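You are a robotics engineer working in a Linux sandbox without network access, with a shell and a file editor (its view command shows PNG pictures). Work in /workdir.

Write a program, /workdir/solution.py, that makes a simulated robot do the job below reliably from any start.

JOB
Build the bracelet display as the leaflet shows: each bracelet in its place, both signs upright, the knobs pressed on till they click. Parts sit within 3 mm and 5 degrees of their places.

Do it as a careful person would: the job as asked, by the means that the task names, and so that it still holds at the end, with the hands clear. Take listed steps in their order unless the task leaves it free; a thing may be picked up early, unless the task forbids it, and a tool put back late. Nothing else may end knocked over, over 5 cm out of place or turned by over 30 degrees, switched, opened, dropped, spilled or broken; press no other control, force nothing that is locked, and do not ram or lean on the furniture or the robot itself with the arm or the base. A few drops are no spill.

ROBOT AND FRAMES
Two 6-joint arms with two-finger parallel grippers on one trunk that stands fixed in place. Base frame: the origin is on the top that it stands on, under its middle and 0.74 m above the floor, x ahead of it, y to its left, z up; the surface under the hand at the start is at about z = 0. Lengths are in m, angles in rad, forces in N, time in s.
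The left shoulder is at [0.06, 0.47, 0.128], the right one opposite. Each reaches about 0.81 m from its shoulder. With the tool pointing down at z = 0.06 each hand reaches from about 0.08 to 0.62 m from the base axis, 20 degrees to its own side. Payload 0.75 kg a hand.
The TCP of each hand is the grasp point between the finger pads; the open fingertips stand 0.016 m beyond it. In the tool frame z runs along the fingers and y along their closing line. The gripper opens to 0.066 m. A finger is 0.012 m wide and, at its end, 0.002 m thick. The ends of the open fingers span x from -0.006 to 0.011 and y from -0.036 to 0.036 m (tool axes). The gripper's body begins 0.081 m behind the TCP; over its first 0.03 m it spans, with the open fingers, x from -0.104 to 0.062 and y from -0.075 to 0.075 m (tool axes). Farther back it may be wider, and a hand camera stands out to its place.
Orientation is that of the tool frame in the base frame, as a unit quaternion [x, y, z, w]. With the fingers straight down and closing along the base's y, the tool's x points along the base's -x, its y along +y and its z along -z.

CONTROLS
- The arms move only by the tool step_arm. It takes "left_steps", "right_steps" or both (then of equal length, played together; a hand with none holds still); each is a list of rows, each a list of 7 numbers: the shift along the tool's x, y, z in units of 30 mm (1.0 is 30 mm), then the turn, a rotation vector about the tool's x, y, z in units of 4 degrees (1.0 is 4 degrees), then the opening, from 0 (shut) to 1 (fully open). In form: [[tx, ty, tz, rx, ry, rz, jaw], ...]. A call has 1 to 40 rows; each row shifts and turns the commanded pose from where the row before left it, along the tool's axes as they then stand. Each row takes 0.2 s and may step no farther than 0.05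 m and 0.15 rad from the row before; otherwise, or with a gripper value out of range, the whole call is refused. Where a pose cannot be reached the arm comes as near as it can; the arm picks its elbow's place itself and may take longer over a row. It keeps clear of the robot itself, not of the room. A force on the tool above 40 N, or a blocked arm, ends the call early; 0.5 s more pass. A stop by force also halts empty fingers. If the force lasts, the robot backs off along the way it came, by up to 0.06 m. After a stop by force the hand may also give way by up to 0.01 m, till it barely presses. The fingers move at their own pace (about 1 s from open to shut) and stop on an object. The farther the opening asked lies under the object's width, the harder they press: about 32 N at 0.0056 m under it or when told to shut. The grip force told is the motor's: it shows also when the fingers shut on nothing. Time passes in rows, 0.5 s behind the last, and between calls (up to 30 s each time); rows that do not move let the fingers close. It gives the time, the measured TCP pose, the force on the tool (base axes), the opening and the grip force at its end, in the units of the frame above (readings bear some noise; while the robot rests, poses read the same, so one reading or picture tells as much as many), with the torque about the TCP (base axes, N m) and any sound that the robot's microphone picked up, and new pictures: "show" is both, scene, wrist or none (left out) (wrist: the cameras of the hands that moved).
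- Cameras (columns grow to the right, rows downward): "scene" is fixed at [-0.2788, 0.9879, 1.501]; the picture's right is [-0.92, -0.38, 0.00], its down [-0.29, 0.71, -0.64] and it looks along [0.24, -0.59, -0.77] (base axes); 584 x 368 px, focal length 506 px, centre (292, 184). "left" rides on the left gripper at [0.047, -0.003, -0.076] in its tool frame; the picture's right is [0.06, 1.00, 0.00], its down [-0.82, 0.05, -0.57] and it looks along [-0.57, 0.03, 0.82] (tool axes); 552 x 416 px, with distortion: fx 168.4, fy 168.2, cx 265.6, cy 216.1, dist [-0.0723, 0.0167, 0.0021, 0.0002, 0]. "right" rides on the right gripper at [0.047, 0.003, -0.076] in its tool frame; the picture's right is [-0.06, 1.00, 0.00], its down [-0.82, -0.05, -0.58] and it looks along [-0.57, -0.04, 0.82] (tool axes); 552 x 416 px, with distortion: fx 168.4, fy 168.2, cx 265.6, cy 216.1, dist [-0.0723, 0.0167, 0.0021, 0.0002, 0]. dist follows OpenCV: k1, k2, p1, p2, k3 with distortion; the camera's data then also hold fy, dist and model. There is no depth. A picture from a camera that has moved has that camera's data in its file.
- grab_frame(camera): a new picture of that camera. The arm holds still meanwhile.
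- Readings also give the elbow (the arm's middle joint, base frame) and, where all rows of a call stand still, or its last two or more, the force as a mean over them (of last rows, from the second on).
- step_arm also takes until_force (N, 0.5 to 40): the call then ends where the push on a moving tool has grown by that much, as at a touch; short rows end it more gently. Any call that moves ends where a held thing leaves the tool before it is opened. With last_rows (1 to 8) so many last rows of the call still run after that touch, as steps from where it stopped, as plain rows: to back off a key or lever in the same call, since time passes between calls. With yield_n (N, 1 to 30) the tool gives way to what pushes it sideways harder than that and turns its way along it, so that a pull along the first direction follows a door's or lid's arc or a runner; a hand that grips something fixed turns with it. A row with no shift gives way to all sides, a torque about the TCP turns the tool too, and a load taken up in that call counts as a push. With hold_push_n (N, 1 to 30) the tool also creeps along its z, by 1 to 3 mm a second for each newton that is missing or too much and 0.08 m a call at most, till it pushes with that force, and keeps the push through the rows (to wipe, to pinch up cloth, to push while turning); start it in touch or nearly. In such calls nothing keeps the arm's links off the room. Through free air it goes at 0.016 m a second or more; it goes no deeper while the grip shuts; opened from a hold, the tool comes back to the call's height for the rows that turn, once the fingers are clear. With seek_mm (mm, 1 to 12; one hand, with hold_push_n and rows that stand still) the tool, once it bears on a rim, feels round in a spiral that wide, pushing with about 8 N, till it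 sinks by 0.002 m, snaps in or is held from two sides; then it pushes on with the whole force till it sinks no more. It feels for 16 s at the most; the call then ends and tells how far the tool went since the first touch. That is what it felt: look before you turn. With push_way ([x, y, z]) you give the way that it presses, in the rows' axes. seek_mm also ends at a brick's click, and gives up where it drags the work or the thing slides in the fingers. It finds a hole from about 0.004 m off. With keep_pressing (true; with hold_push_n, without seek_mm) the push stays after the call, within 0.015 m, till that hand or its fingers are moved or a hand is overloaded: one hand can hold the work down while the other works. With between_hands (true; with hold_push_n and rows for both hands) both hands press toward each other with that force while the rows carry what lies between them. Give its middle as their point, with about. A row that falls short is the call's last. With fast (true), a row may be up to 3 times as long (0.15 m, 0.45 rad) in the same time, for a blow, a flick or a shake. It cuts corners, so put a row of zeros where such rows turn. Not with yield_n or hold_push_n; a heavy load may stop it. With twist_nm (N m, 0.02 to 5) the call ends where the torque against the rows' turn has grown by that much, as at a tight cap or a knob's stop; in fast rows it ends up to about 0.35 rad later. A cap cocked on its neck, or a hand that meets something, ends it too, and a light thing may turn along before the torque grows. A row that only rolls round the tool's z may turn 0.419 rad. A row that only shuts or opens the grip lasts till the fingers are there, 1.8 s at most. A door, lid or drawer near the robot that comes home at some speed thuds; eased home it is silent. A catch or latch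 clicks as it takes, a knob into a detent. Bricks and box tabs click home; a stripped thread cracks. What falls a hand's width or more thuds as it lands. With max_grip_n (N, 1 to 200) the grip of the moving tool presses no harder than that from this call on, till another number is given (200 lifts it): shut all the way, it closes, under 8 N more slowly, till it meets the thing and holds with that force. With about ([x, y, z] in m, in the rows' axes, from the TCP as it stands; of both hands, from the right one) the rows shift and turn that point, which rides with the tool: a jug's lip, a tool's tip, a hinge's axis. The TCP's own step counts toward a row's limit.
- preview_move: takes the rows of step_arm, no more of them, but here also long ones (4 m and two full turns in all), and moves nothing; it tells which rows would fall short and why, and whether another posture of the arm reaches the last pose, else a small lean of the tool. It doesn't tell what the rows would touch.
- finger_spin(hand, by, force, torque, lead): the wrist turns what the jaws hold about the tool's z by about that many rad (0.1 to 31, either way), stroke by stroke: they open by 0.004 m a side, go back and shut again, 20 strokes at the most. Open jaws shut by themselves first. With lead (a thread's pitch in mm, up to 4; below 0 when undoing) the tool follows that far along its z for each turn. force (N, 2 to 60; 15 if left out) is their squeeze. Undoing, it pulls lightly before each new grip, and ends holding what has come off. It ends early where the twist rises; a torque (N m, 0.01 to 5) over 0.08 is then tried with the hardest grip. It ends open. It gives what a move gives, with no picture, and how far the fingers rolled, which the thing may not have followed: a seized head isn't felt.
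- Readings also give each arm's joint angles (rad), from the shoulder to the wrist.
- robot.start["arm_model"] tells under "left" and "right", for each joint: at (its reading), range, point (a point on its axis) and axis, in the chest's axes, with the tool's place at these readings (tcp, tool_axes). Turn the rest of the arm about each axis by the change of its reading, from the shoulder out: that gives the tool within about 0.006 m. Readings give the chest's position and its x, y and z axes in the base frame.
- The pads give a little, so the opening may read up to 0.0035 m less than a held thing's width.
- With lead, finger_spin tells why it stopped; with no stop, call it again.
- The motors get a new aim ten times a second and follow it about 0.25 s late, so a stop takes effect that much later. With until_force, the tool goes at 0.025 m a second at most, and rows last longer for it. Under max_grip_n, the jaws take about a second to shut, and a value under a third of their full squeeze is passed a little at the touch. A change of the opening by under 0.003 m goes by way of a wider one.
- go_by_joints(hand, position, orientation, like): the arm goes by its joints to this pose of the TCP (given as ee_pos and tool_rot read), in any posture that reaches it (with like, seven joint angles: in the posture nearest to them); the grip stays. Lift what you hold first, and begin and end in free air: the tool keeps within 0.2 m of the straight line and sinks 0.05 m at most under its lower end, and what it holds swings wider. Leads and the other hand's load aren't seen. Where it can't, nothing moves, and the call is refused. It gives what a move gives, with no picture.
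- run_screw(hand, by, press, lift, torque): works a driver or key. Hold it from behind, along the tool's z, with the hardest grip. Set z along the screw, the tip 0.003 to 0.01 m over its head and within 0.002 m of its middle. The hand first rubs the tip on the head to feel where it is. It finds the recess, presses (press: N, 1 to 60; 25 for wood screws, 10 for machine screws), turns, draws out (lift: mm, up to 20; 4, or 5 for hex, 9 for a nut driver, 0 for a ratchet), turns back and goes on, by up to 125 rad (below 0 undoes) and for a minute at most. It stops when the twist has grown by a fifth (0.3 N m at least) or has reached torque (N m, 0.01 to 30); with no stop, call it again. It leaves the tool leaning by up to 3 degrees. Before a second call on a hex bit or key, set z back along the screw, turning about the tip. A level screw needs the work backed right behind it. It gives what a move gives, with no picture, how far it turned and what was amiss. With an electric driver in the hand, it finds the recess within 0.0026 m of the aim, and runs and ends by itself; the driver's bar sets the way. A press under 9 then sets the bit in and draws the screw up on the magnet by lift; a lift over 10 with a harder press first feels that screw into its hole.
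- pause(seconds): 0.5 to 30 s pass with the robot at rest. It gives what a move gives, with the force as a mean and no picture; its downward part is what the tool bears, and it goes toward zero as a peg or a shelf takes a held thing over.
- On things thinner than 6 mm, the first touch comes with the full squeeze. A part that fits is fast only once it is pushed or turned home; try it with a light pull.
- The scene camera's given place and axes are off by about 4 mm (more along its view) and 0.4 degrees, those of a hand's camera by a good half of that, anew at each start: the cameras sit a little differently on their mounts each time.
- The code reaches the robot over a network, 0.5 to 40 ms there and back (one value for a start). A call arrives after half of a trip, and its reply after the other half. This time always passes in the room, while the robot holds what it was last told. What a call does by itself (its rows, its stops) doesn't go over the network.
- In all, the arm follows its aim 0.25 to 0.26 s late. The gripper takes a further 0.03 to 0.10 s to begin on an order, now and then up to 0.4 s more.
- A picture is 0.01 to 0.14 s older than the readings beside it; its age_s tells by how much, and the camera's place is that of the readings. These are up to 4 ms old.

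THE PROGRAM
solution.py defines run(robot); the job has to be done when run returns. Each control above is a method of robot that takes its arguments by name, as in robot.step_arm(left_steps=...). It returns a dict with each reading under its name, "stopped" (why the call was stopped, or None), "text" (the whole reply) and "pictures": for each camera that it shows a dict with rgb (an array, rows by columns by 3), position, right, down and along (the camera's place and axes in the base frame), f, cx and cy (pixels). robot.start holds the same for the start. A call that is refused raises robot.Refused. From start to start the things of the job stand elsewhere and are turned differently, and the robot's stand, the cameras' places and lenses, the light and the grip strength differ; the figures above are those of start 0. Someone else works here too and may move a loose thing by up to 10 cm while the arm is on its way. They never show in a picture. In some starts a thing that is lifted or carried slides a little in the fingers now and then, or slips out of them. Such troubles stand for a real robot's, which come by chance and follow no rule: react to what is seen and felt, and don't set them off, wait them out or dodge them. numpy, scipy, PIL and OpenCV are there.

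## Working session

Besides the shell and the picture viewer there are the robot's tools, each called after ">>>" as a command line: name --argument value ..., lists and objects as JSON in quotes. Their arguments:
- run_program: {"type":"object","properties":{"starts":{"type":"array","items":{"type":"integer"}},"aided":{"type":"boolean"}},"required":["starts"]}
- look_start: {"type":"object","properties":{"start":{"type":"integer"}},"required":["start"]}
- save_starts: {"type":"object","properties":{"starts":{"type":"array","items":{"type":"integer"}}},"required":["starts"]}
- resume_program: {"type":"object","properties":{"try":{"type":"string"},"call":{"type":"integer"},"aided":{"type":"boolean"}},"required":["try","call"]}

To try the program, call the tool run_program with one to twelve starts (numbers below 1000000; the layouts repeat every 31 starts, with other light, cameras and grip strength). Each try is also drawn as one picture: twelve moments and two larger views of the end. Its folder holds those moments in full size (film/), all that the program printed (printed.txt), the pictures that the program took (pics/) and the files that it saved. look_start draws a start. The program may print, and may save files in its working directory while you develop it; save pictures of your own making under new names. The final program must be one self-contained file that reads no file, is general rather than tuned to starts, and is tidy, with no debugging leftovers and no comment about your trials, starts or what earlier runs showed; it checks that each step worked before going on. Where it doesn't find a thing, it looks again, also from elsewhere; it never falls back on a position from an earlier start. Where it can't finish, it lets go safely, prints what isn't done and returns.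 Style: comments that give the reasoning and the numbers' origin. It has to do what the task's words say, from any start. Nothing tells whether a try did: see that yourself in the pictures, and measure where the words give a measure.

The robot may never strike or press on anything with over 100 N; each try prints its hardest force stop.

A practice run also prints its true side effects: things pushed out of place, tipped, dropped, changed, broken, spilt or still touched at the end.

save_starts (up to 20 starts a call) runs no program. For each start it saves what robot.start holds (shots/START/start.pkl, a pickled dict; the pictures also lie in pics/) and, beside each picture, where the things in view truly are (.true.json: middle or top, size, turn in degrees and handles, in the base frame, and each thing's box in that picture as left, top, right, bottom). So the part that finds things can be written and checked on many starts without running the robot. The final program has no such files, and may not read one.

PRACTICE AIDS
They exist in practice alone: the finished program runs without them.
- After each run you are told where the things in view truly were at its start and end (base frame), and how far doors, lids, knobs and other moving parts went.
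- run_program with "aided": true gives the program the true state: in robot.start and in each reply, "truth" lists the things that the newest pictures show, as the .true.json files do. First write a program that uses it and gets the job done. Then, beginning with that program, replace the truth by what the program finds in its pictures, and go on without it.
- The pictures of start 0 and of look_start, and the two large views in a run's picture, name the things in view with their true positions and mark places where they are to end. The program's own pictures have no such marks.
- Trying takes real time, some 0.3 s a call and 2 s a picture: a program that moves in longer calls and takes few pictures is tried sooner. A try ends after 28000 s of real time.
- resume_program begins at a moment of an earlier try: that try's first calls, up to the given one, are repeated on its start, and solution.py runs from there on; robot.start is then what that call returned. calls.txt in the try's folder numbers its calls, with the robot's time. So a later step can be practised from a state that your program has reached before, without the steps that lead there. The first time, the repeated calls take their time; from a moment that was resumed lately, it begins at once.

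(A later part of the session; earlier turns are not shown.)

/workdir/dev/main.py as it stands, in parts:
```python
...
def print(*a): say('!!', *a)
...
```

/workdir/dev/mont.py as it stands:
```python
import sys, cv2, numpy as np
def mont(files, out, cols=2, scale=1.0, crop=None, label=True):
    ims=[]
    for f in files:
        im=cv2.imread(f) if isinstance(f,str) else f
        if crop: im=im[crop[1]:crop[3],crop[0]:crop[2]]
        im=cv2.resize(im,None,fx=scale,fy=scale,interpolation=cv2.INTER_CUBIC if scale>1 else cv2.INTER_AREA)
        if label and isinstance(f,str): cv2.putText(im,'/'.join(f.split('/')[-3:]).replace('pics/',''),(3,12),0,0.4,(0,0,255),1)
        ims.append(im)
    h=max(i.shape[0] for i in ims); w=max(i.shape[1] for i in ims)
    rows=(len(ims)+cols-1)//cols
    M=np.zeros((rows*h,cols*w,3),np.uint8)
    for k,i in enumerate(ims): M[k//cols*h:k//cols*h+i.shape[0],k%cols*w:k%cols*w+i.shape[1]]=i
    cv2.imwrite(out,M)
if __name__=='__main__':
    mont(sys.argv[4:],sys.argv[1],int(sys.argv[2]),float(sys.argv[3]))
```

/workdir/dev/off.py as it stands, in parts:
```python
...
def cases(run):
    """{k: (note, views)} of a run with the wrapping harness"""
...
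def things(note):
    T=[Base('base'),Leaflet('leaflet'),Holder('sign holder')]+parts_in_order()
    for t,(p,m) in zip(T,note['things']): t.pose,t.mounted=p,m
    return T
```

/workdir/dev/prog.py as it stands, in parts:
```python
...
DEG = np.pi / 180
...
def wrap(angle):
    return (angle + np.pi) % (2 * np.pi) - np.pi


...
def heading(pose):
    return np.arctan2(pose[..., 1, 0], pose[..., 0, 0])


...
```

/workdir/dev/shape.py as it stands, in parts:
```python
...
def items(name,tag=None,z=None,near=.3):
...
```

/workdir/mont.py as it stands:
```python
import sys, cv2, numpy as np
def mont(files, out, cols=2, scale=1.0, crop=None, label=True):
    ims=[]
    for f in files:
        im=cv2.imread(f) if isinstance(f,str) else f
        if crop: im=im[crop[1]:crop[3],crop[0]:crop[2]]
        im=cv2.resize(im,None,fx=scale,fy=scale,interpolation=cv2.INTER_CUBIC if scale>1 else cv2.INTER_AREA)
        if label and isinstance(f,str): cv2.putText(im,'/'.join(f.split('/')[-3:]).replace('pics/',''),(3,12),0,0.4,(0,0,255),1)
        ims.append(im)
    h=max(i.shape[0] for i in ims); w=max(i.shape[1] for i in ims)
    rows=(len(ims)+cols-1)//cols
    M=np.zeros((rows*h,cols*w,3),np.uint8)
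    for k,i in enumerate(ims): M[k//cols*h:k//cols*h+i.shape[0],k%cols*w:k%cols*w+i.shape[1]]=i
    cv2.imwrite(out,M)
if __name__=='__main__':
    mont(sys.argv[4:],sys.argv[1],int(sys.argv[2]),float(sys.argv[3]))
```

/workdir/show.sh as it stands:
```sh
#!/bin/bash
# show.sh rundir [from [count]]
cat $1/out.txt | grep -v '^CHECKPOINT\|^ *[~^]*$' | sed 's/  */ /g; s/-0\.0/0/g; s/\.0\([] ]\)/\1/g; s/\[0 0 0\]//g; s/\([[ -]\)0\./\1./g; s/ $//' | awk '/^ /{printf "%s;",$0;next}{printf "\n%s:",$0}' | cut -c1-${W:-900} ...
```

```bash
cd /workdir && cat src/70_job.py; cat dev/main.py dev/off.py dev/ov.py dev/ed.py
```

```text
# ------------------------------------------------------------------ the job

class Job(Eyes):
    """Mounts one part after the other."""

    ATTEMPTS = 9

    def see_base(self, views):
        """Measure the base anew, and with it the places on it: pressing a part home may have shifted it."""
        pose, support = self.base.measure(views, self.base.pose, self.world.known(self.base), 8 * MM, [[3 * MM, 3 * MM] + SNUG[2:]])
        if support > self.base.enough:
            self.locate(self.base, flat(*pose[:2, 3], heading(pose), pose[2, 3]))
        return support > self.base.enough

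    def seated(self, part):
        return np.linalg.norm((self.base.pose @ part.place - part.pose)[:3, 3]) < 15 * MM

    def see_part(self, part, views, reach, spreads):
        """Measure a part that isn't held. Tells how far it is from where it was thought to be (m, rad)."""
        others = [other for other in self.world.known(part) if not isinstance(other, (Base, Holder))]
        if self.seated(part):      # all else lies under it
            others = [other for other in others if isinstance(part, Bracelet) and isinstance(other, Roll)]
        pose, support = part.measure(views, part.pose, others, reach, spreads)
        if support < part.enough:
            part.lose()
            raise Interrupted("it isn't where it was")
        change, part.pose = difference(pose, part.pose), pose
        return np.linalg.norm(change[:3]), np.linalg.norm(change[3:])

    def see_held(self, move):
        """Check that the part is still in the fingers, and measure how it sits there."""
        arm, part = move.arm, move.arm.part
        if not self.holds(move):
            raise Interrupted("it has left the fingers")
        view = arm.look()
        held, support = part.measure_held(view, arm.held)
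        if support > 0.4:
            arm.held = held
        part.pose = view.tool @ arm.held
        return view

    @staticmethod
    def holds(move):
        """The pads give by up to 3.5 mm; shut on nothing, the opening reads under 0.5 mm."""
        return move.arm.part is not None and abs(move.arm.opening - move.grip.width) < 5 * MM and move.arm.opening > 0.7 * MM

    def examine(self, part, move):
        """Measure the part from two sides. False if it lies otherwise than the move was planned for."""
        arm, grip, point, seated = move.arm, move.grip, part.pose[:3, 3], self.seated(part)
        hover = shift(z=part.rise(grip)) @ part.pose @ move.approach
        if not isinstance(part, Bracelet):
            sides = hover @ shift(0, np.array([-60, 60, -35, 35]) * MM, -30 * MM)
            costs = self.world.cost(arm, sides, grip.opening) + [0, 0, 1, 1]
            poses = [sides[costs.argmin()] if costs.min() < np.inf else None, hover]
        elif seated:      # the roll hides its far half
            poses = [self.vantage(arm, point, side, 20, [side, side + 45, side - 45], 0.14) for side in (70, -70)]
        else:             # its knot shows best from straight above
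            poses = [self.vantage(arm, point, 0, 0, [0, 45, -45, 90, -90]), hover]
        views = [view for pose in poses for view in self.look_from(arm, pose)] or self.look_from(arm, hover)
        if not views:
            raise Interrupted("no clear view of it")
        if seated:
            self.see_base(views)
        shifted, turned = self.see_part(part, views, 6 * MM if seated else 12 * MM, [SNUG if seated else part.spread, LOOSE])
        # Nothing but the hand centres a bracelet, so a third of the allowance is left for the measure's error, at first.
        part.mounted = seated and part.misplacement(self.base.pose) < (0.67 if isinstance(part, Bracelet) and part.times_fitted < 3 else 1)
        return shifted < 15 * MM and turned < 12 * DEG

    def take(self, part, move):
        """Go down round the part, and shut the fingers on it."""
        arm, grip, pose = move.arm, move.grip, part.pose
        rise = part.rise(grip)
        self.travel(arm, shift(z=rise) @ pose @ move.approach)
        arm.settle(shift(z=rise - 18 * MM) @ pose @ move.approach)
        # A last look tells whether things have stayed put; the grasp goes by the better measure from two sides.
        if pose[2, 3] > 15 * MM:
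            pose = inverse(self.base.pose) @ pose
            self.see_base([arm.look()])
            pose = self.base.pose @ pose
        elif self.see_part(part, [arm.look()], 8 * MM, [SNUG])[0] > 4 * MM:
            raise Interrupted("it has been moved")
        part.pose = part.taken_from = pose
        for stop in (move.approach, move.grasp) if grip.back else (move.grasp,):
            arm.follow(arm.line(pose @ stop, 6 * MM))
            if np.linalg.norm(arm.settle(pose @ stop)) > 5 * MM:
                raise Interrupted("the fingers are held up")
        held = inverse(arm.tool()) @ pose
        held[1, 3] -= apply(held @ move.grasp, TIP)[1]      # the fingers centre it
        arm.grip(0)
        arm.part, arm.held = part, held
        if isinstance(part, Bracelet):
            part.braid = None
            self.see_held(move)
        elif not self.holds(move):
            raise Interrupted("the grip is not as wide as the part")

    def lower(self, arm, goal, height, step=5 * MM):
        """Take the held part to this height over the goal."""
        arm.follow(arm.line(shift(z=height) @ goal @ inverse(arm.held), step))

    def steady(self, arm, goal, height):
        arm.settle(shift(z=height) @ goal @ inverse(arm.held), arm.held[:3, 3], 0.7 * MM)

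    @staticmethod
    def height(arm, goal):
        return (arm.tool() @ arm.held - goal)[2, 3]

    def pass_catch(self, arm, goal, catch):
        """Go 6 mm past a height at which the part may catch; if it stays behind, feel for the way in, in widening circles."""
        level = catch - 6 * MM
        self.lower(arm, goal, level, 3 * MM if catch > self.height(arm, goal) - 15 * MM else 8 * MM)
        angles = np.arange(1, 11) * np.pi / 5
        for radius in np.array([1.2, 2, 3, 4]) * MM:
            if self.height(arm, goal) < level + 3 * MM:
                break
            circle = goal @ shift(radius * np.cos(angles), radius * np.sin(angles), level)
            arm.follow(arm.solve(circle @ inverse(arm.held))[0])
        return self.height(arm, goal) < level + 3 * MM

    def insert(self, move, goal):
        """Lower the held part into its place; False if it doesn't go home."""
        arm, part = move.arm, move.arm.part
        arm.heard.clear()
        self.steady(arm, goal, part.depth + 4 * MM)
        if not all(self.pass_catch(arm, goal, catch) for catch in part.catches):
            return False
        if isinstance(part, Bracelet):
            self.lower(arm, goal, 14 * MM, 8 * MM)
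            self.see_held(move)
            self.lay(arm, goal)
            return True
        self.lower(arm, goal, -1 * MM)
        if isinstance(part, Knob):      # the soft arm presses with about 1 N for each mm
            for beyond in np.arange(4, 25, 4) * MM:
                if not any("snap" in sound or "click" in sound for sound in arm.heard):
                    self.lower(arm, goal, -beyond)
            part.clicked = any("snap" in sound or "click" in sound for sound in arm.heard)
            self.lower(arm, goal, 0)
            return part.clicked
        return self.height(arm, goal) < 6 * MM

    def lay(self, arm, goal):
        """Set the held part down where nothing guides it."""
        self.lower(arm, goal, 4 * MM)
        self.steady(arm, goal, 4 * MM)
        self.lower(arm, goal, -1 * MM)

    def release(self, move, goal):
        """Let go of the part, which is now at the goal, and rise clear of it."""
        arm, part = move.arm, move.arm.part
        tool = arm.tool()
        arm.part, part.pose = None, goal
        arm.grip(move.grip.opening)
        back = tool @ inverse(move.grasp) @ move.approach
        if move.grip.back:
            arm.follow(arm.line(shift(z=5 * MM) @ back, 6 * MM))
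        arm.follow(arm.line(shift(z=part.rise(move.grip)) @ back, 10 * MM))

    def set_down(self, move, goal):
        """Put the held part down on the table, or back where it was."""
        arm = move.arm
        clear = 20 * MM + (goal[2, 3] > 5 * MM) * arm.part.depth
        self.travel(arm, shift(z=clear) @ goal @ inverse(arm.held))
        self.see_held(move)
        self.steady(arm, goal, clear - 10 * MM)
        self.lay(arm, goal)
        self.release(move, goal)

    def deliver(self, move):
        """Carry the held part to its place and fit it, with the base and the part in one picture."""
        arm, part = move.arm, move.arm.part
        searched = False
        for _ in range(4):
            self.travel(arm, shift(z=part.depth + 20 * MM) @ self.base.pose @ move.goal @ inverse(arm.held))
            if self.see_base([self.see_held(move)]) or searched:
                if self.insert(move, self.base.pose @ move.goal):
                    return self.release(move, self.base.pose @ move.goal)
                self.lower(arm, self.base.pose @ move.goal, part.depth + 20 * MM)
            else:
                self.base.last_seen = self.base.pose[:3, 3]
                searched = self.look_around(self.base, arm, 0.22)
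        raise Interrupted("it doesn't go into its place")

    def carry(self, part, move):
        arm = move.arm
        if move.final and isinstance(part, Bracelet) and self.seated(part):      # it is only to be set right
            self.lower(arm, part.pose, 5 * MM)
            self.lay(arm, self.base.pose @ move.goal)
            return self.release(move, self.base.pose @ move.goal)
        self.lower(arm, part.pose, part.rise(move.grip), 8 * MM)
        self.see_held(move)
        if move.fitted:
            self.deliver(move)
        else:
            self.set_down(move, move.goal)

    def recover(self, move):
        """After trouble: put back what is still held, and get the hand clear."""
        arm, part = move.arm, move.arm.part
        for _ in range(3):
            try:
                if self.holds(move):
                    arm.rise(30 * MM)
                    self.set_down(move, part.taken_from)
                elif arm.part is not None:
                    arm.part, part.pose = None, arm.tool() @ arm.held
                    place = self.base.pose @ part.place
                    if np.linalg.norm((part.pose - place)[:2, 3]) < 15 * MM:      # it may have dropped into its place
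                        part.pose = place
                    else:
                        part.lose()
                arm.grip(max(move.grip.opening, arm.opening))
                return arm.rise(max(0.14 - apply(arm.tool(), TIP)[2], 30 * MM))
            except Interrupted as trouble:
                print(f"  and then: {trouble}")

    def mount(self, part):
        """Go on until the part is seen in its place; after any trouble, begin again from how things lie then."""
        for _ in range(self.ATTEMPTS):
            if part.pose is None and not self.look_for(self.holder if isinstance(part, Sign) else part):
                raise Interrupted(f"the {part.name} is not to be found")
            move = plan(self.world, part, self.base.pose)
            try:
                self.clear_way(move.arm)
                move.arm.grip(move.grip.opening)
                if self.examine(part, move) and not part.mounted:
                    self.take(part, move)
                    self.carry(part, move)
                    if move.final:
                        part.times_fitted += 1
                        self.examine(part, move)
            except Interrupted as trouble:
                print(f"{part.name}: {trouble}")
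                if part.pose is not None:
                    part.failed.append(((move.arm, move.grip), move.index))
                self.recover(move)
            if part.mounted:
                return
        raise Interrupted(f"the {part.name} won't go into its place")

    def share_out(self):
        """Of two parts that are alike, the one farther left goes to the place farther left."""
        for a, b in itertools.combinations(self.parts, 2):
            if a.name == b.name and a.pose is not None and b.pose is not None:
                if (a.pose[1, 3] > b.pose[1, 3]) != ((self.base.pose @ a.place)[1, 3] > (self.base.pose @ b.place)[1, 3]):
                    a.pose, b.pose = b.pose, a.pose


def run(robot):
    job = Job(robot)
    try:
        job.begin()
        job.share_out()
        for part in job.parts:
            job.mount(part)
    except Interrupted as trouble:
        print(f"Giving up: {trouble}.")
    try:
        job.clear_way()
    except Interrupted as trouble:
        print(f"The hands could not be parked: {trouble}.")
    missing = [part.name for part in job.parts if not part.mounted]
    print("Not done: " + ", ".join(missing) if missing else "The display is built.")

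# dev harness: logging by wrapping, checkpoints, truth comparison, overlays
RESUME = None
STOP = 99
SKIP = ()
_st = {'k': 0, 'n0': 0}
_print = print
def print(*a): say('!!', *a)
def _v(x): return '[' + ' '.join('%.1f' % v for v in np.ravel(x)) + ']'
def _d(d): return _v(d[:3] * 1e3) + _v(d[3:] / DEG)
def _overlay(what, thing, pose, views):
    k = _st['k'] = _st['k'] + 1; ims = []
    for view in views:
        im = cv2.resize(view.rgb[..., ::-1].copy(), None, fx=2, fy=2, interpolation=cv2.INTER_CUBIC)
        for pieces, _ in thing.faces:
            for p in view.outline(pieces, pose, view.hidden)[1]: cv2.circle(im, tuple(np.rint((p * 2 + .5) * 16).astype(int)), 12, (0, 255, 0), -1, cv2.LINE_AA, 4)
        ims.append(im)
    cv2.imwrite('o%03d_%s_%s.jpg' % (k, what, thing.name.split()[0]), np.hstack(ims), [1, 85])
    job = _st['job']
    _st['rb'].note('dev', what=what, thing=thing.name, pose=pose, k=k, n=len(views), side=view.arm.side, offsets=view.arm.offsets, mount=view.arm.mount,
                   things=[(t.pose, t.mounted) for t in job.world.things], held=view.arm.held)
    return k
def _truth(thing, pose):
    t = _st['rb'].truth; b = [x for x in t if x['name'] == 'display base']
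    if b: _st['b'] = b[0]
    ts = [x for x in t if x['name'] == thing.name]
    if not ts or 'b' not in _st: return ''
    b = _st['b']; M = _st['job'].base.pose @ inverse(flat(b['centre'][0], b['centre'][1], (b['yaw'] + 90) * DEG))
    h = np.vstack(thing.hull()); c = apply(pose, (h.min(0) + h.max(0)) / 2)
    x = min(ts, key=lambda x: np.linalg.norm(apply(M, np.array(x['centre'])) - c))
    yaw = wrap(heading(M) + x['yaw'] * DEG - heading(pose))
    return ' T%s' % _v((apply(M, np.array(x['centre'])) - c) * 1e3) + ('' if isinstance(thing, (Roll, Knob)) else 'y%.0f' % ((yaw if isinstance(thing, Bracelet) else wrap(2 * yaw) / 2) / DEG)) + ('t%d' % x['tilt'] if x['tilt'] else '')
def _wrap(cls, name):
    def deco(f):
        old = getattr(cls, name) if cls else globals()[name]
        new = lambda *a, **k: f(old, *a, **k)
        setattr(cls, name, new) if cls else globals().__setitem__(name, new)
    return deco
def _measure(old, self, views, pose, others, reach, spreads=None):
    p, s = old(self, views, pose, others, reach, spreads)
    if spreads:
        what = 'base' if isinstance(self, Base) else 'last' if len(spreads) == 1 else 'look'
        k = _overlay(what, self, p, views)
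        say(' %s#%d %.2f' % (what, k, s), _d(difference(p, pose)) + ('' if what == 'base' else _truth(self, p)), 'k%.0f' % self.knot_shown if isinstance(self, Bracelet) else '')
    return p, s
_wrap(Thing, 'measure')(_measure); _wrap(Bracelet, 'measure')(_measure)
def _held(old, self, view, held):
    p, s = old(self, view, held); k = _overlay('held', self, view.tool @ p, [view])
    say(' held#%d %.2f w%.1f' % (k, s, view.opening * 1e3), _d(difference(p, held)) + _truth(self, view.tool @ p)); return p, s
_wrap(Part, 'measure_held')(_held); _wrap(Bracelet, 'measure_held')(_held)
@_wrap(Arm, 'settle')
def _(old, *a, **k):
    e = old(*a, **k)
    if np.hypot(*e[:2]) > 1e-3 or abs(e[2]) > 1.5e-3: say(' settle', _v(e * 1e3))
    return e
@_wrap(Job, 'pass_catch')
def _(old, job, arm, goal, catch):
    n = _st['rb'].n; r = old(job, arm, goal, catch)
    say(' catch%.0f' % (catch * 1e3), 'n%d' % (_st['rb'].n - n), _v((inverse(goal) @ arm.tool() @ arm.held)[:3, 3] * 1e3)); return r
@_wrap(Job, 'insert')
def _(old, job, move, goal):
    arm = move.arm; n = _st['rb'].n; r = old(job, move, goal)
    say(' insert', r, 'n%d' % (_st['rb'].n - n), _v((inverse(goal) @ arm.tool() @ arm.held)[:3, 3] * 1e3), *arm.heard); return r
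@_wrap(None, 'plan')
def _(old, world, part, base):
    m = old(world, part, base)
    say('%s c%d %s g%d y%.0f l%.0f $%.1f %s' % (part.name.split()[0], _st['rb'].n + _st['n0'], m.arm.side[0], part.grips.index(m.grip), YAWS[m.index[0]] / DEG, LEANS[m.index[1]] / DEG, m.cost, '' if m.final else 'relay%s' % _v(m.goal[:2, 3] * 1e3))); return m
@_wrap(Job, 'find')
def _(old, job, thing, *a, **k):
    r = old(job, thing, *a, **k)
    if _st.get('begun') or not r: say('!! find', thing.name, r and _v(thing.pose[:3, 3] * 1e3) + _truth(thing, thing.pose))
    return r
@_wrap(Job, 'begin')
def _(old, job):
    if not RESUME:
        _st['job'] = job; old(job)
        say('begin', [job.calibration.pictures(a) for a in job.arms], len(job.calibration.places))
    else:
        u = _pickle.Unpickler(open('%s/ck%02d.pkl' % RESUME[:2], 'rb')); u.persistent_load = lambda k: globals()[k]
        job.__dict__.update(u.load().__dict__); job.robot = rb = _st['rb']; _st['job'] = job; _st['n0'] = RESUME[2]; job.share_out = lambda: 0
        for a in job.arms: a.robot = rb; a.take(rb.start)
        for p, q in zip(job.parts, parts_in_order()):
            if not p.mounted: p.__dict__.update({k: v for k, v in q.__dict__.items() if k != 'pose'})
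    _st['begun'] = True
@_wrap(Job, 'mount')
def _(old, job, part):
    n = job.parts.index(part)
    if n >= STOP or n in SKIP or part.mounted: return
    checkpoint(job, _st['rb'], n); old(job, part)
def checkpoint(job, rb, n):
    keep = job.robot; job.robot = None; so = job.__dict__.pop('share_out', 0)
    for a in job.arms: a.robot = None; a.reply = None
    ev = job.calibration.evidence; job.calibration.evidence = []
    with open('ck%02d.pkl' % n, 'wb') as f:
        p = _pickle.Pickler(f); names = {id(v): k for k, v in globals().items() if isinstance(v, type) and v.__module__ == __name__}
        p.persistent_id = lambda o: names.get(id(o)); p.dump(job)
    job.robot = keep; job.calibration.evidence = ev
    for a in job.arms: a.robot = keep
    say('CHECKPOINT', n, 'call', rb.n + _st['n0'], 't', rb.t, 'cpu %.0f' % _time.process_time())
@_wrap(None, 'run')
def _(old, robot):
    rb = _st['rb'] = Logged(robot)
    try: old(rb)
    finally:
        _st['t'] = rb.t; r = rb.grab_frame(camera='scene'); say('END t', _st.get('t'), 'cpu %.0f' % _time.process_time())

        say('VERDICT', verdict(rb.truth))
def verdict(t):
    b = [x for x in t if x['name'] == 'display base']
    if not b: return 'no truth'
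    B = flat(b[0]['centre'][0], b[0]['centre'][1], (b[0]['yaw'] + 90) * DEG); out = []
    for p in parts_in_order():
        G = B @ p.place; ts = [x for x in t if x['name'] == p.name]
        if not ts: out.append(p.name[:4] + '?'); continue
        x = min(ts, key=lambda x: np.linalg.norm(x['centre'][:2] - G[:2, 3]))
        c = np.array(x['centre']); yaw = x['yaw'] * DEG
        if isinstance(p, Bracelet): c[:2] -= 0.003 * np.array([np.cos(yaw), np.sin(yaw)])
        dy = wrap((yaw - heading(G)) * len(p.turns)) / len(p.turns) / DEG * (len(p.turns) < 24)
        out.append('%s %.1f/%.0f/%.0f/%d' % (p.name[:4], np.linalg.norm(c[:2] - G[:2, 3]) * 1e3, (x['foot_top_z'][0] - G[2, 3]) * 1e3, dy, x['tilt']))
    return ' '.join(out)
import sys,pickle,json,glob,time; sys.path.insert(0,'/workdir/dev'); sys.path.insert(0,'/workdir')
from prog import *
from mont import mont
np.set_printoptions(linewidth=200,suppress=True,precision=2)
class Fake:
    def __init__(s,start): s.start=start
def load(run):
    f=open(run+'/log.pkl','rb'); out=[]
    try:
        while True: out.append(pickle.load(f))
    except Exception: pass
    if isinstance(out[0],list): out=[e[:3] for e in out[0]]
    return out
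def pic(p):
    return p if p['rgb'].ndim==3 else dict(p,rgb=cv2.imdecode(p['rgb'],1))
def draw(v,items,scale=2,crop=None):
    im=cv2.resize(v.rgb[...,::-1].copy(),None,fx=scale,fy=scale,interpolation=cv2.INTER_CUBIC); allp=[]
    for faces,pose in items:
        for pieces,paint in faces:
            P,px,n=v.outline(pieces,pose,v.hidden); allp.append(px)
            for p in px: cv2.circle(im,tuple(np.rint(((p+.5)*scale-.5)*16).astype(int)),12,(0,255,0),-1,cv2.LINE_AA,4)
    if crop:
        allp=np.vstack(allp); c=(allp.min(0)+allp.max(0))/2 if len(allp) else np.array([276,150])
        im=cv2.getRectSubPix(im,(int(crop[0]*scale),int(crop[1]*scale)),tuple(map(float,c*scale)))
    return im
def replay(run):
    """views of an e2 run with calibration redone; cached"""
    import os
    log=load(run); rb=Fake(log[0][2]); arms={s:Arm(rb,s) for s in('right','left')}; C=Calibration(list(arms.values())); V=[]; truth={}
    for e in log:
        if e[0]=='note':
            if e[1]=='view': V[-1].tag=e[2]['tag']
            continue
        n,k,r=e; t=r.get('truth',[]) if isinstance(r,dict) else []; t=t['things'] if isinstance(t,dict) else t
        for x in t: truth[(x['name'],round(x['centre'][0],2),round(x['centre'][1],2))]=x
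        if 'right_joint angles' in r:
            for A in arms.values(): A.take(r)
        for side,p in r['pictures'].items():
            if side!='scene':
                A=arms[side]; V.append(View(pic(p),A)); V[-1].tag='start'
    truth=list(truth.values()); b=[t for t in truth if t['name']=='display base'][0]
    if os.path.exists(run+'/cal.pkl'): cal=pickle.load(open(run+'/cal.pkl','rb'))
    else:
        for v in V[:2]: C.see_fingers(v)
        for v in V:
            if v.tag=='base' or (v.tag=='survey' and not any(s[0] is v.arm and s[1] is not None for s in C.evidence)):
                v.update()
                if v.tag=='survey':
                    sc,pose=search([v],WALNUT,Base.stencils,np.arange(0,180,6)*DEG,(.15,-.3),(.55,.15),(),1)[0]
                    f=max([Fit(Base.faces,pose@turn(2,a),[v],[.03]*3+[.1]*3,16) for a in(0,np.pi)],key=lambda f:f.support)
                    if not C.places: C.places.append(np.r_[f.pose[:2,3],heading(f.pose)])
                else: f=Fit(Base.faces,C.base(),[v],[.02]*3+[.06]*3,16)
                if f.support>.6: C.see_base(v,f)
        cal=(C.places,{s:(a.offsets,a.mount) for s,a in arms.items()}); pickle.dump(cal,open(run+'/cal.pkl','wb'))
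    for s,a in arms.items(): a.offsets,a.mount=cal[1][s]
    for v in V: v.update()
    return V,truth,flat(*cal[0][-1])
RUNS=['runs/010_start7']+sorted(r for r in glob.glob('runs/011_*') if not r.endswith('12'))
def tpose(t,z=None):
    return flat(t['centre'][0],t['centre'][1],t['yaw']*DEG,t['foot_top_z'][0] if z is None else z)
def target(v,truth):
    ts=[t for t in truth if t['name']==v.tag]
    return min(ts,key=lambda t:np.linalg.norm(v.project(np.array(t['centre']))-[265,110]))
def crop(v,p,w,h,scale):
    c=v.project(np.array(p)); im=cv2.getRectSubPix(v.rgb[...,::-1].copy(),(w,h),tuple(map(float,c)))
    return cv2.resize(im,None,fx=scale,fy=scale,interpolation=cv2.INTER_CUBIC)
def mine(T,B):
    """truth -> my frame through the base; returns function(t,z)->pose"""
    b=[t for t in T if t['name']=='display base'][0]; M=B@inverse(flat(b['centre'][0],b['centre'][1],(b['yaw']+90)*DEG))
    return lambda t,z=None: M@tpose(t,z)
def rectify(v,pose,u,w,cell):
    """picture on the plane z=0 of pose; columns x in u, rows y in w (mm)"""
    g=grid((u[0]*MM,w[0]*MM),(u[1]*MM,w[1]*MM),cell*MM); px=v.project(apply(pose,g))
    im=sample(v.rgb[...,::-1].copy(),px,cv2.INTER_CUBIC); im[~v.shows(px)]=(255,0,255); return im
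def ck(run,n=0):
    import prog
    u=pickle.Unpickler(open('%s/ck%02d.pkl'%(run,n),'rb')); u.persistent_load=lambda k:getattr(prog,k); return u.load()
def allviews(run,job):
    """every hand picture of the run, with the job's calibration"""
    V=[]
    for e in load(run):
        if e[0] in('note','refused'): continue
        r=e[2]
        if 'right_joint angles' in r and e[0]!='grab_frame':
            for a in job.arms: a.take(r)
        for a in job.arms:
            if a.side in r['pictures']: V.append(View(pic(r['pictures'][a.side]),a)); V[-1].truth=r.get('truth')
    return V
def cases(run):
    """{k: (note, views)} of a run with the wrapping harness"""
    log=load(run); rb=Fake(log[0][2]); arms={s:Arm(rb,s) for s in('right','left')}; raw=[]; out={}
    for e in log:
        if e[0]=='refused': continue
        if e[0]=='note':
            n=e[2]; A=arms[n['side']]; A.offsets,A.mount=n['offsets'],n['mount']; V=[]
            for p,j,o,t in raw[-n['n']:]:
                A.joints,A.opening=j,o; V.append(View(pic(p),A)); V[-1].truth=t['things'] if isinstance(t,dict) else t
            out[n['k']]=(n,V); continue
        r=e[2]
        if e[0]!='grab_frame': last=r
        for s,A in arms.items():
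            if s in r['pictures']: A.take(last); raw.append((r['pictures'][s],A.joints,A.opening,r.get('truth')))
    return out
def things(note):
    T=[Base('base'),Leaflet('leaflet'),Holder('sign holder')]+parts_in_order()
    for t,(p,m) in zip(T,note['things']): t.pose,t.mounted=p,m
    return T
# python3 dev/ov.py run cols scale k[:half] ... : montage of overlays (crop with x0,y0,x1,y1 as env CROP)
import sys,os,glob,cv2; sys.path.insert(0,'/workdir/dev')
from mont import mont
run=glob.glob('/workdir/runs/%s*'%sys.argv[1])[0]; ims=[]
x0,y0,x1,y1=map(int,os.environ.get('CROP','0,0,1104,700').split(','))
for k in sys.argv[4:]:
    k,_,h=k.partition(':'); im=cv2.imread(glob.glob('%s/o%03d*'%(run,int(k)))[0])
    for i in ([int(h)] if h else range(im.shape[1]//1104)):
        c=im[y0:y1,i*1104+x0:i*1104+x1].copy(); cv2.putText(c,k,(5,30),0,1,(0,0,255),2); ims.append(c)
mont(ims,'/workdir/tmp/a.png',int(sys.argv[2]),float(sys.argv[3]))
def sub(path, a, b):
    path='/workdir/src/'+path if not path.startswith('/') else path
    s=open(path).read(); assert s.count(a)==1,(path,s.count(a),a); open(path,'w').write(s.replace(a,b))
def cut(path, a, b, new):
    """replace from the start of a up to the start of b (None: the end)"""
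    path='/workdir/src/'+path if not path.startswith('/') else path
    s=open(path).read(); i=s.index(a); j=len(s) if b is None else s.index(b,i); open(path,'w').write(s[:i]+new+s[j:])
```

```bash
cd /workdir && W=1400 ./show.sh runs/021_start0; W=1400 ./show.sh runs/020_start0 1 4
```

```text
purple c99 r g0 y180 l24 $2.2: look#1 .93 [1.7 -2.9 0][0 0 -1.3] T[-2.9 1.8 0]y0 k62; last#2 .84 [1 -.1 0][0 0 .1] T[-4 1.9 0]y-0 k11; held#3 1.00 w62.6  T[-2.8 2.3 .2]y0; held#4 .96 w62.6  T[-2.4 2.7 .9]y-0; held#5 .78 w62.6 [.5 0 -.5] T[.9 .4 -1.2]y0t1; base#6 .99 [1 .9 .8][0 0 .1]; catch65 n1 [-.1 .9 58.5]; held#7 .38 w62.6 [-1.1 0 1.1][0 -1.5 0] T[.4 1.1 .1]y0t1; insert True n9 [.5 -.4 .7]; base#8 .73 [1 .1 1.4][.2 .2 0]; look#9 .94 [.8 1.5 0][0 0 -.1] T[1.2 .1 1.4]y0 k76;
teal c137 l g0 y225 l0 $4.7 relay[140 20]: look#10 .92 [.7 -1.2 0][0 0 2.4] T[.6 4.2 2.2]y0 k81; last#11 .89 [.2 .8 0][0 0 .6] T[.4 3.4 2.2]y-0 k58; held#12 1.00 w61  T[1.3 4.1 2.1]y0; held#13 .93 w61  T[1.7 4.1 2.7]y1; held#14 .68 w60.4 [-.8 0 5.4][0 -4.5 0] T[.7 -2.5 6.8]y0t1;
teal c171 r g0 y315 l24 $2.2: look#15 .95 [-.4 -3 0][0 0 -1.6] T[.8 .8 2.2]y2 k49; last#16 .88 [.4 -1.6 0][0 0 7.4] T[.5 2.9 2.2]y-5 k2; held#17 1.00 w60.7  T[1 1.8 2.3]y1; held#18 .91 w60.7  T[.6 1.7 2.1]y1; held#19 .88 w60.7  T[3.6 .2 2]y1; base#20 .85 [-2.8 -.2 -.4][.1 0 -.4]; catch65 n1 [.2 1 57.9]; held#21 .39 w60.7  T[-.4 -.2 .8]y1; insert True n6 [-.5 -.1 -1]; base#22 .84 [.9 -.1 .8][-.3 0 0]; look#23 .95 [1.3 -.6 0][0 0 3.2] T[.9 .1 .8]y-2 k51;
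pink c208 r g0 y135 l-12 $1.4: look#24 .92 [-.3 2.5 0][0 0 .9] T[-1.3 -3.4 2.6]y-1 k82; last#25 .84 [-.3 .1 0][0 0 .5] T[-1.1 -3.5 2.6]y-1 k69; held#26 1.00 w60.6  T[-1.2 -2.4 2.4]y-1; held#27 .91 w60.6  T[-1.3 -2.9 3.2]y-1; held#28 .67 w60.7 [1 0 2] T[1.4 -2.1 2.6]y0t1; base#29 .97 [0 1 -.1]; catch47 n1 [1.8 1.2 35.3]; held#30 .44 w60.7 [-.2 0 -.5][0 -1.5 0] T[1.6 -.6 1.7]y-0t1; insert True n11 [-1.2 .5 -1.4]; base#31 .90 [.7 -.5 .6][.2 -.2 .3]; look#32 .91 [2 -1.6 0][0 0 .3] T[.8 .2 .6]y-0 k60;
pink c245 l g0 y135 l24 $1.9: base#33 .68 [-.2 -4.3 .5][.3 .3 .1]; look#34 .94 [-.8 -3.8 0][0 0 -.1] T[1.3 -.4 1.1]y0 k10;
yellow c251 l g0 y45 l12 $3.3 relay[140 20]: look#35 .88 [.9 -.5 0][0 0 .7] T[.3 0 3.6]y1 k49; last#36 .86 [.3 .5 0][0 0 -4.3] T[.2 -.7 3.6]y5 k11; held#37 1.00 w60.8  T[-.4 -.6 3.5]y2; held#38 .90 w60.8  T[.5 -.7 4.1]y1; held#39 .82 w60.8 [0 0 -.5] T[0 -4.8 6.6]y1;
yellow c286 r g0 y225 l0 $0.6: look#40 .89 [.8 -2 0][0 0 .6] T[-.6 -2.2 3.6]y1 k83; last#41 .83 [-.2 -.8 0][0 0 -.4] T[-.5 -1.4 3.6]y1 k59; held#42 1.00 w60.5  T[-1 -3.7 3.3]y1; held#43 .86 w60.5  T[-.7 -3.4 3.4]y0; held#44 .83 w60.5  T[1.6 -4.5 3.2]y1; base#45 .80 [-.6 -2.6 -.2][.1 0 -.2]; settle [-.9 .5 -.5]; catch47 n1 [.5 -1 41.5]; held#46 .52 w60.5  T[0 -6.8 2.4]y0; settle [-.9 -.8 .4]; insert True n21 [.8 .6 -.7]; base#47 .74 [-.3 -3.5 -.5][-.1 .3 -.4]; look#48 .74 [-.4 -1.8 0][0 0 .7] T[.1 -6.7 -.5]y1 k72;
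white c334 l g0 y150 l12 $1.1: look#49 .82 [.8 5.1 0][0 0 155.6] T[1 -8.1 2.9]y-2 k34;
white c340 l g0 y150 l24 $1.1: look#50 .80 [.5 -2 0][0 0 -.6] T[.6 -6.2 2.9]y-2 k42; last#51 .48 [-.4 -1.6 0][0 0 -5.2] T[1.2 -4.6 2.9]y4 k14;
!! white bracelet: it isn't where it was:
!! find white bracelet [166.9 144.5 0] T[1.6 -8.2 2.9]y-2:
white c357 l g0 y150 l24 $1.1: look#52 .81 [.4 -2 0][0 0 -.7] T[1.1 -6.2 2.9]y-1 k50; last#53 .49 [-.2 -2.2 0][0 0 -3.9] T[1.6 -4 2.9]y3 k25;
!! white bracelet: it isn't where it was:
!! find white bracelet [166.5 144.5 0] T[1.9 -8.2 2.9]y-2:
white c373 l g0 y150 l24 $1.1: look#54 .80 [.9 -1.8 0][0 0 -3.5] T[1.2 -6.4 2.9]y1 k44; last#55 .53 [-.9 -3 0][0 0 -2.9] T[2.3 -3.4 2.9]y4 k25; held#56 1.00 w62.6  T[1.1 -6.3 2.2]y1; held#57 .93 w62.6  T[1.4 -6.4 3.5]y1t1; held#58 .79 w62.7 [.5 0 -.5] T[2.2 -7.8 1.9]y2t1; base#59 .99 [-.2 6.3 -1.4][-.1 0 .3]; catch29 n1 [-.5 -1.2 22]; held#60 .58 w62.7 [-.6 0 0][0 -1.5 0] T[1.4 -2 -.5]y1; insert True n12 [-.5 .8 .2]; base#61 .65 [-.4 -3.1 .7][0 -.2 .2]; look#62 .73 [1.7 -4.3 0][0 0 3.3] T[-1 -2.1 .7]y-1 k24;
white c408 r g0 y225 l12 $2: base#63 .96 [1.2 5.4 1][.1 -.2 -.3]; look#64 .61 [1.3 2.3 0][0 0 -1.1] T[-.9 1 1.7]y-0 k5; base#65 .98 [-.2 -1.1 -1.6][.1 0 0]; held#66 1.00 w62.7  T[1.3 -.2 .8]y-9t1; base#67 .96 [.3 1 1.2][.2 -.1 0]; look#68 .69 [-1.4 .2 0][0 0 -6.6] T[.8 -.1 1.2]y-0 k32;
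white c438 r g0 y225 l12 $2.1: base#69 .91 [-.4 .2 .5][0 -.1 0]; look#70 .70 [-.6 .6 0][0 0 -.4] T[1 -.5 1.7]y-0 k30; base#71 .98 [.6 -.7 -1.4][.1 .1 .1]; held#72 1.00 w60.7  T[1.3 .2 1.8]y-0; settle [-1.2 -.8 -1.7]; base#73 .98 [-.3 .6 .9][.1 -.2 -.1]; look#74 .70 [-.1 1.6 0][0 0 .5] T[1.1 -.5 .9]y-1 k36;
grey c470 r g0 y225 l0 $0.4: look#75 .91 [0 .9 0][0 0 -.8] T[-.6 -.6 2.8]y0 k85; last#76 .76 [.6 0 0][0 0 .5] T[-1.2 -.7 2.8]y-0 k51; held#77 1.00 w60.6  T[.3 .6 4]y-0; held#78 .94 w60.6  T[.3 .8 4]y-0; held#79 .73 w60.6 [0 0 .5] T[1.1 .8 4.5]y-0; base#80 .86 [-.5 -.6 -.2][0 0 -.1]; catch29 n1 [.5 -1 21.1]; held#81 .55 w60.6 [0 0 -.5] T[.7 -.2 3.6]y-0t1; insert True n12 [-.8 .5 -2.2]; base#82 .77 [-.1 -.2 .2][-.1 .2 -.2]; look#83 .81 [.8 .2 0][0 0 1.6] T[0 .1 .2]y-2 k62;
top c508 r g0 y180 l0 $0.2: look#84 .79 [1 -2.6 2.5][-6.8 5.6 -1.5] T[-2.4 3.2 3.2]y-1t8; last#85 .77 [-.8 0 .3][.1 .1 -.1] T[-1.6 3.2 2.9]y-1t8; held#86 .85 w11.9 [.8 0 -1][.1 .3 -.1] T[-1.3 2.8 1.4]y-1t10; held#87 .58 w11.9 [.2 0 -.3][0 .1 0] T[-.4 -1.4 1]y-1; base#88 1.00 [0 .3 -1][-.1 -.1 .1]; catch19 n2 [1 -.4 14.9]; catch9 n1 [.5 .4 3.7]; insert True n8 [.4 .3 .4]; base#89 .86 [.7 .9 .3][-.1 -.2 0]; look#90 .58 [-.2 .9 -.8][-.1 .1 0] T[-.1 0 1.6]y-1;
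brass c540 l g0 y45 l-24 $0.6: look#91 .92 [.2 -1.1 -1][0 0 .4] T[3.6 3.8 3.9]; last#92 .86 [.4 .3 -.4] T[3.3 3.5 4.3]; settle [.8 -1.3 2.1]; held#93 .64 w20.5 [-2.7 .3 7.8][.1 .5 0] T[4.1 3.6 11.6]t1; held#94 .75 w20.5 [-2.9 .6 4.6][0 1.1 0] T[2.9 3.5 18.3]t1; base#95 .95 [-1.3 -2.8 -.8][0 0 .1]; catch10 n1 [1.8 2 -.1]; insert True n12 [-.5 .5 -.5] snap; base#96 .87 [0 -.3 .1][.1 0 0]; look#97 .62 [-3.3 -3.2 -8.9][-7.2 8.4 -4.3] T[1.7 2.7 9.7];
brass c582 r g0 y270 l-12 $0.1: look#98 .97 [-.5 1 -2][.1 3.2 -6.3] T[-.7 -1.2 4.2]; last#99 .87 [.2 -.5 -.1][0 0 .2] T[-.9 -.6 4.3]; settle [.6 1.4 2.1]; held#100 .80 w20.6 [-.7 0 -.3][-.2 -.1 0] T[-1.2 -.4 4.1]t1; held#101 .83 w20.6 [-1.1 -.6 .9][.1 -4 .1] T[0 -2 6.3]t2; base#102 1.00 [-.2 0 -.5][-.1 0 -.3]; settle [-1.2 0 -7]; catch10 n1 [1.6 1.6 4.2]; insert False n12 [1 -.2 -4.3]; held#103 .86 w19.7 [-1.4 .3 0][-.1 -1 0] T[0 -.7 15.1]t11; base#104 1.00 [-.1 1.9 -.1][-.1 -.1 .1]; catch10 n1 [1.5 .5 1.3]; insert False n12 [.1 1 -4.6]; held#105 .84 w19.5 [-.2 .2 .3][-.1 -.4 0] T[-.1 .9 15.3]t10; base#106 1.00 [-.1 .7 .1][-.1 0 0]; settle [-1 1.1 -.7]; catch10 n1 [.6 -1.3 5]; insert False n17 [1.2 -1 -1.8]; held#107 .85 w19.3 [0 .1 .1][0 -.1 0] T[-.7 1.5 15.7]t10; base#108 1.00 [.3 -.5 -.3][-.1 0 .1]; catch10 n1 [.3 -.1 4.2]; insert False n16 [1.3 -.5 -1.7];
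!! brass knob: it doesn't go into its place: held#109 .91 w19.3 [-1.3 -.2 2.4][0 1.5 0] T[.6 3.7 17.6]t11;
brass c686 r g0 y225 l-12 $0.1: look#110 .95 [.3 4.1 .2][0 -.1 -1.8] T[-.9 2 3.3]; last#111 .74 [.8 -.4 -.5][0 0 .1] T[-1.7 2.4 3.8]; held#112 .80 w20.6 [.1 0 -.2][0 .2 0] T[-.9 1.8 3.2]; held#113 .88 w20.6 [-1.2 -.2 1.7][.2 -.5 0] T[-.5 .7 5.4]t3; base#114 1.00 [-.2 -.3 .1][-.1 0 0]; catch10 n1 [1.6 -.6 5.5]; insert False n15 [1.5 1.6 -2]; held#115 .96 w20 [-1.6 -.3 -.6][.1 -1 .1] T[1 3.4 7.7]t18; base#116 1.00 [.3 -2.2 .1][-.1 0 -.4]; catch10 n1 [1.2 -.4 4]; insert False n11 [-.2 2 -1.8]; held#117 .92 w20 [0 -.1 0][.1 0 .1] T[1.6 1 8]t17; base#118 1.00 [-.2 0 0][-.1 0 .1]; catch10 n1 [-.7 .3 4.2]; insert False n12 [-1 1.3 -.7]; held#119 .99 w20 [0 -.1 0][.2 0 .1] T[.3 .9 7.9]t17; base#120 1.00 [.2 .1 0][-.1 0 0]; catch10 n1 [.2 .7 3.4]; insert False n11 [0 1.6 -2.1];
!! brass knob: it doesn't go into its place: held#121 .98 w20 [-1.3 .1 -.3][.1 -7.9 0] T[.2 1.4 7]t19;
brass c781 r g0 y285 l-12 $0.1: look#122 .98 [-.3 -1.6 -.4][-.8 -6.4 -1.8] T[-1.5 .8 3.9]; last#123 .88 [-.1 0 -.1][0 0 .2] T[-1.4 .8 4]; settle [.8 1.4 2.3]; held#124 .82 w20.9 [-.4 -.2 -.8][.1 .5 0] T[-2.2 .2 4.2]t3; held#125 .75 w20.9 [-.1 -.4 0][-.1 -.1 0] T[.3 -.6 4.3]t2; base#126 .99 [0 0 .2]; settle [-.2 .9 -6]; catch10 n1 [-2.4 -.7 3.6]; insert True n8 [.3 .9 1.3] snap; base#127 .98 [-.2 0 0][0 -.1 -.1]; look#128 .83 [1.6 -1.1 -4][-10.5 -7.6 5.8] T[-.3 -1.5 4.8];
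price c819 r g1 y180 l-24 $3.2 relay[14 0]: look#129 .73 [.8 -2.6 -5.7][-.1 .3 .1] T[-.7 2.4 7.4]y0; last#130 .94 [-.7 -.6 .1] T[-.1 3 7.3]y0; held#131 .82 w1.7 [.9 0 0][-.4 -.2 -.1] T[-.2 2.5 7.5]y-0t1; held#132 .94 w1.7 [0 -.2 0][0 .1 .2] T[.4 -1.9 6.1]y1t1; base#133 1.00 [-.1 .9 .2]; catch7 n1 [0 -1.2 -.1]; insert True n10 [-.2 -.2 -1.8];
price c853 r g0 y90 l-12 $0.2: look#134 .00  T[0 -1.8 0]y0;
!! price sign: it isn't where it was:
!! find sign holder [176.7 -369.3 -.8] T[-.1 .8 2.5]y0:
price c871 r g1 y180 l-24 $3.3 relay[14 0]: look#135 .55 [-5.5 -5.7 -19.1][7.8 -3.8 .5] T[223.9 281.3 121.5]y24;
!! Giving up: no grasp of the price sign is in reach and clear.:
!! Not done: price sign, header sign:
END t 1098.7 cpu 65:
VERDICT disp .3/0/0/0 disp .8/0/0/0 purp 2.2/0/0/0 teal .8/0/2/0 pink 3.0/0/-1/0 yell 3.8/0/3/0 whit .4/0/1/0 grey 2.3/0/0/0 top .8/0/0/0 bras .3/2/0/0 bras .8/0/-0/0 pric 58.6/88/0/0 head 339.5/-100/-24/0:


begin [6, 6] 1:
display c36 l g0 y270 l24 $0.1: look#1 .77 [-.1 1.9 .5][.1 .2 15.2] T[.4 -1.1 .3];
display c41 l g0 y255 l24 $0.1: look#2 .87 [0 -.1 -.4][.1 0 -3] T[.4 -.9 .7]; last#3 .90 [.5 -.5 .5][.2 0 -.1] T[0 -.3 .2]; held#4 .80 w34.9 [-.5 .1 -1][-.1 1.1 -.1] T[.7 .3 .3]; held#5 .84 w34.9 [.6 -.2 -.8][.1 .5 0] T[.1 1 -1.5]t1; base#6 .97 [.2 -.2 .7][.1 0 .1]; catch22 n1 [.2 .7 14.8]; insert True n5 [.2 -.9 1.5]; base#7 .93 [-.4 -.3 .2][.1 0 -.1]; look#8 .92 [-.4 -.6 1.1][.1 -.1 -.3] T[.2 .3 -.6];
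```

View /workdir/start0/pics/000_scene.png

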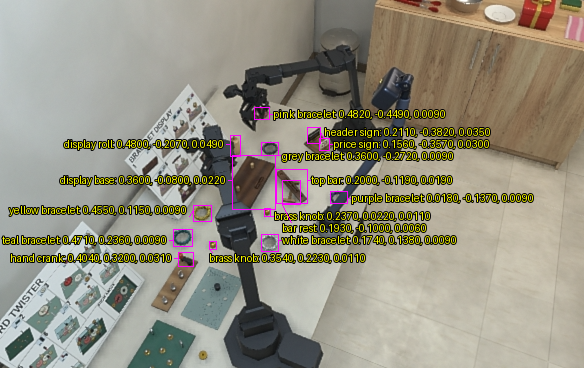

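```bash
cd /workdir && cat > dev/t30.py <<'E'
from off import *
C=cases('runs/021_start0')
for k,(n,V) in C.items():
    if n['what']!='base': continue
    b=[t for v in V for t in (v.truth or []) if t['name']=='display base']
    T=things(n); prev=T[0].pose
    if not b: print(k,'no truth'); continue
    b=b[-1]
    print(k,n['side'][0],len(V),'true',np.array(b['centre'][:2])*1e3,b['yaw'],'fit-true',(n['pose'][:3,3]-np.r_[b['centre'][:2],0])*1e3,'%.1f'%(wrap(heading(n['pose'])-(b['yaw']+90)*DEG)/DEG))
E
python3 dev/t30.py; python3 dev/ov.py 021 3 0.5 33 45 47 61:0
```

```text
6 r 1 true [360. -80.] -90.0 fit-true [-5.33  2.07  0.8 ] 0.3
8 r 2 true [360. -80.] -90.0 fit-true [-4.37  2.21  2.2 ] 0.4
20 r 1 true [360. -80.] -90.0 fit-true [-7.17  1.97  1.83] -0.1
22 r 2 true [360. -80.] -90.0 fit-true [-6.25  1.82  2.64] -0.1
29 r 1 true [360. -80.] -90.0 fit-true [-6.27  2.77  2.5 ] -0.1
31 r 2 true [360. -80.] -90.0 fit-true [-5.62  2.24  3.06] 0.2
33 l 2 true [360. -80.] -90.0 fit-true [-5.83 -2.09  3.6 ] 0.3
45 r 1 true [360. -80.] -90.0 fit-true [-6.38 -4.71  3.41] 0.1
47 r 2 true [360. -82.] -90.0 fit-true [-6.69 -6.17  2.9 ] -0.3
59 l 1 true [360. -82.] -90.0 fit-true [-6.86  0.13  1.48] -0.0
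61 l 2 true [360. -82.] -90.0 fit-true [-7.25 -3.02  2.21] 0.2
63 r 2 true [360. -82.] -90.0 fit-true [-6.06  2.4   3.17] -0.1
65 r 1 true [360. -82.] -90.0 fit-true [-6.26  1.33  1.55] -0.1
67 r 2 true [360. -82.] -90.0 fit-true [-5.93  2.35  2.76] -0.1
69 r 2 true [360. -82.] -90.0 fit-true [-6.28  2.53  3.25] -0.2
71 r 1 true [360. -82.] -90.0 fit-true [-5.65  1.83  1.82] -0.1
73 r 2 true [360. -82.] -90.0 fit-true [-5.97  2.4   2.76] -0.2
80 r 1 true [360. -82.] -90.0 fit-true [-6.52  1.77  2.53] -0.2
82 r 2 true [360. -82.] -90.0 fit-true [-6.61  1.54  2.76] -0.4
88 r 1 true [360. -82.] -90.0 fit-true [-6.61  1.81  1.76] -0.3
89 r 2 true [360. -82.] -90.0 fit-true [-5.91  2.72  2.09] -0.2
95 l 1 true [360. -82.] -90.0 fit-true [-7.19 -0.1   1.33] -0.1
96 l 2 true [360. -82.] -90.0 fit-true [-7.15 -0.37  1.39] -0.1
102 r 1 true [360. -82.] -90.0 fit-true [-7.4  -0.39  0.89] -0.4
104 r 1 true [360. -82.] -90.0 fit-true [-7.5   1.51  0.81] -0.3
106 r 1 true [360. -82.] -90.0 fit-true [-7.59  2.25  0.96] -0.3
108 r 1 true [360. -82.] -90.0 fit-true [-7.28  1.72  0.69] -0.2
114 r 1 true [360. -82.] -90.0 fit-true [-7.51  1.42  0.81] -0.2
116 r 1 true [360. -84.] -91.0 fit-true [-7.24  1.22  0.92] 0.3
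118 r 1 true [360. -84.] -91.0 fit-true [-7.44  1.2   0.89] 0.4
120 r 1 true [360. -84.] -91.0 fit-true [-7.23  1.29  0.86] 0.3
126 r 1 true [360. -84.] -91.0 fit-true [-7.23  1.29  1.02] 0.4
127 r 2 true [360. -84.] -91.0 fit-true [-7.46  1.3   1.02] 0.3
133 r 1 true [360. -84.] -91.0 fit-true [-7.6   2.18  1.18] 0.2
```

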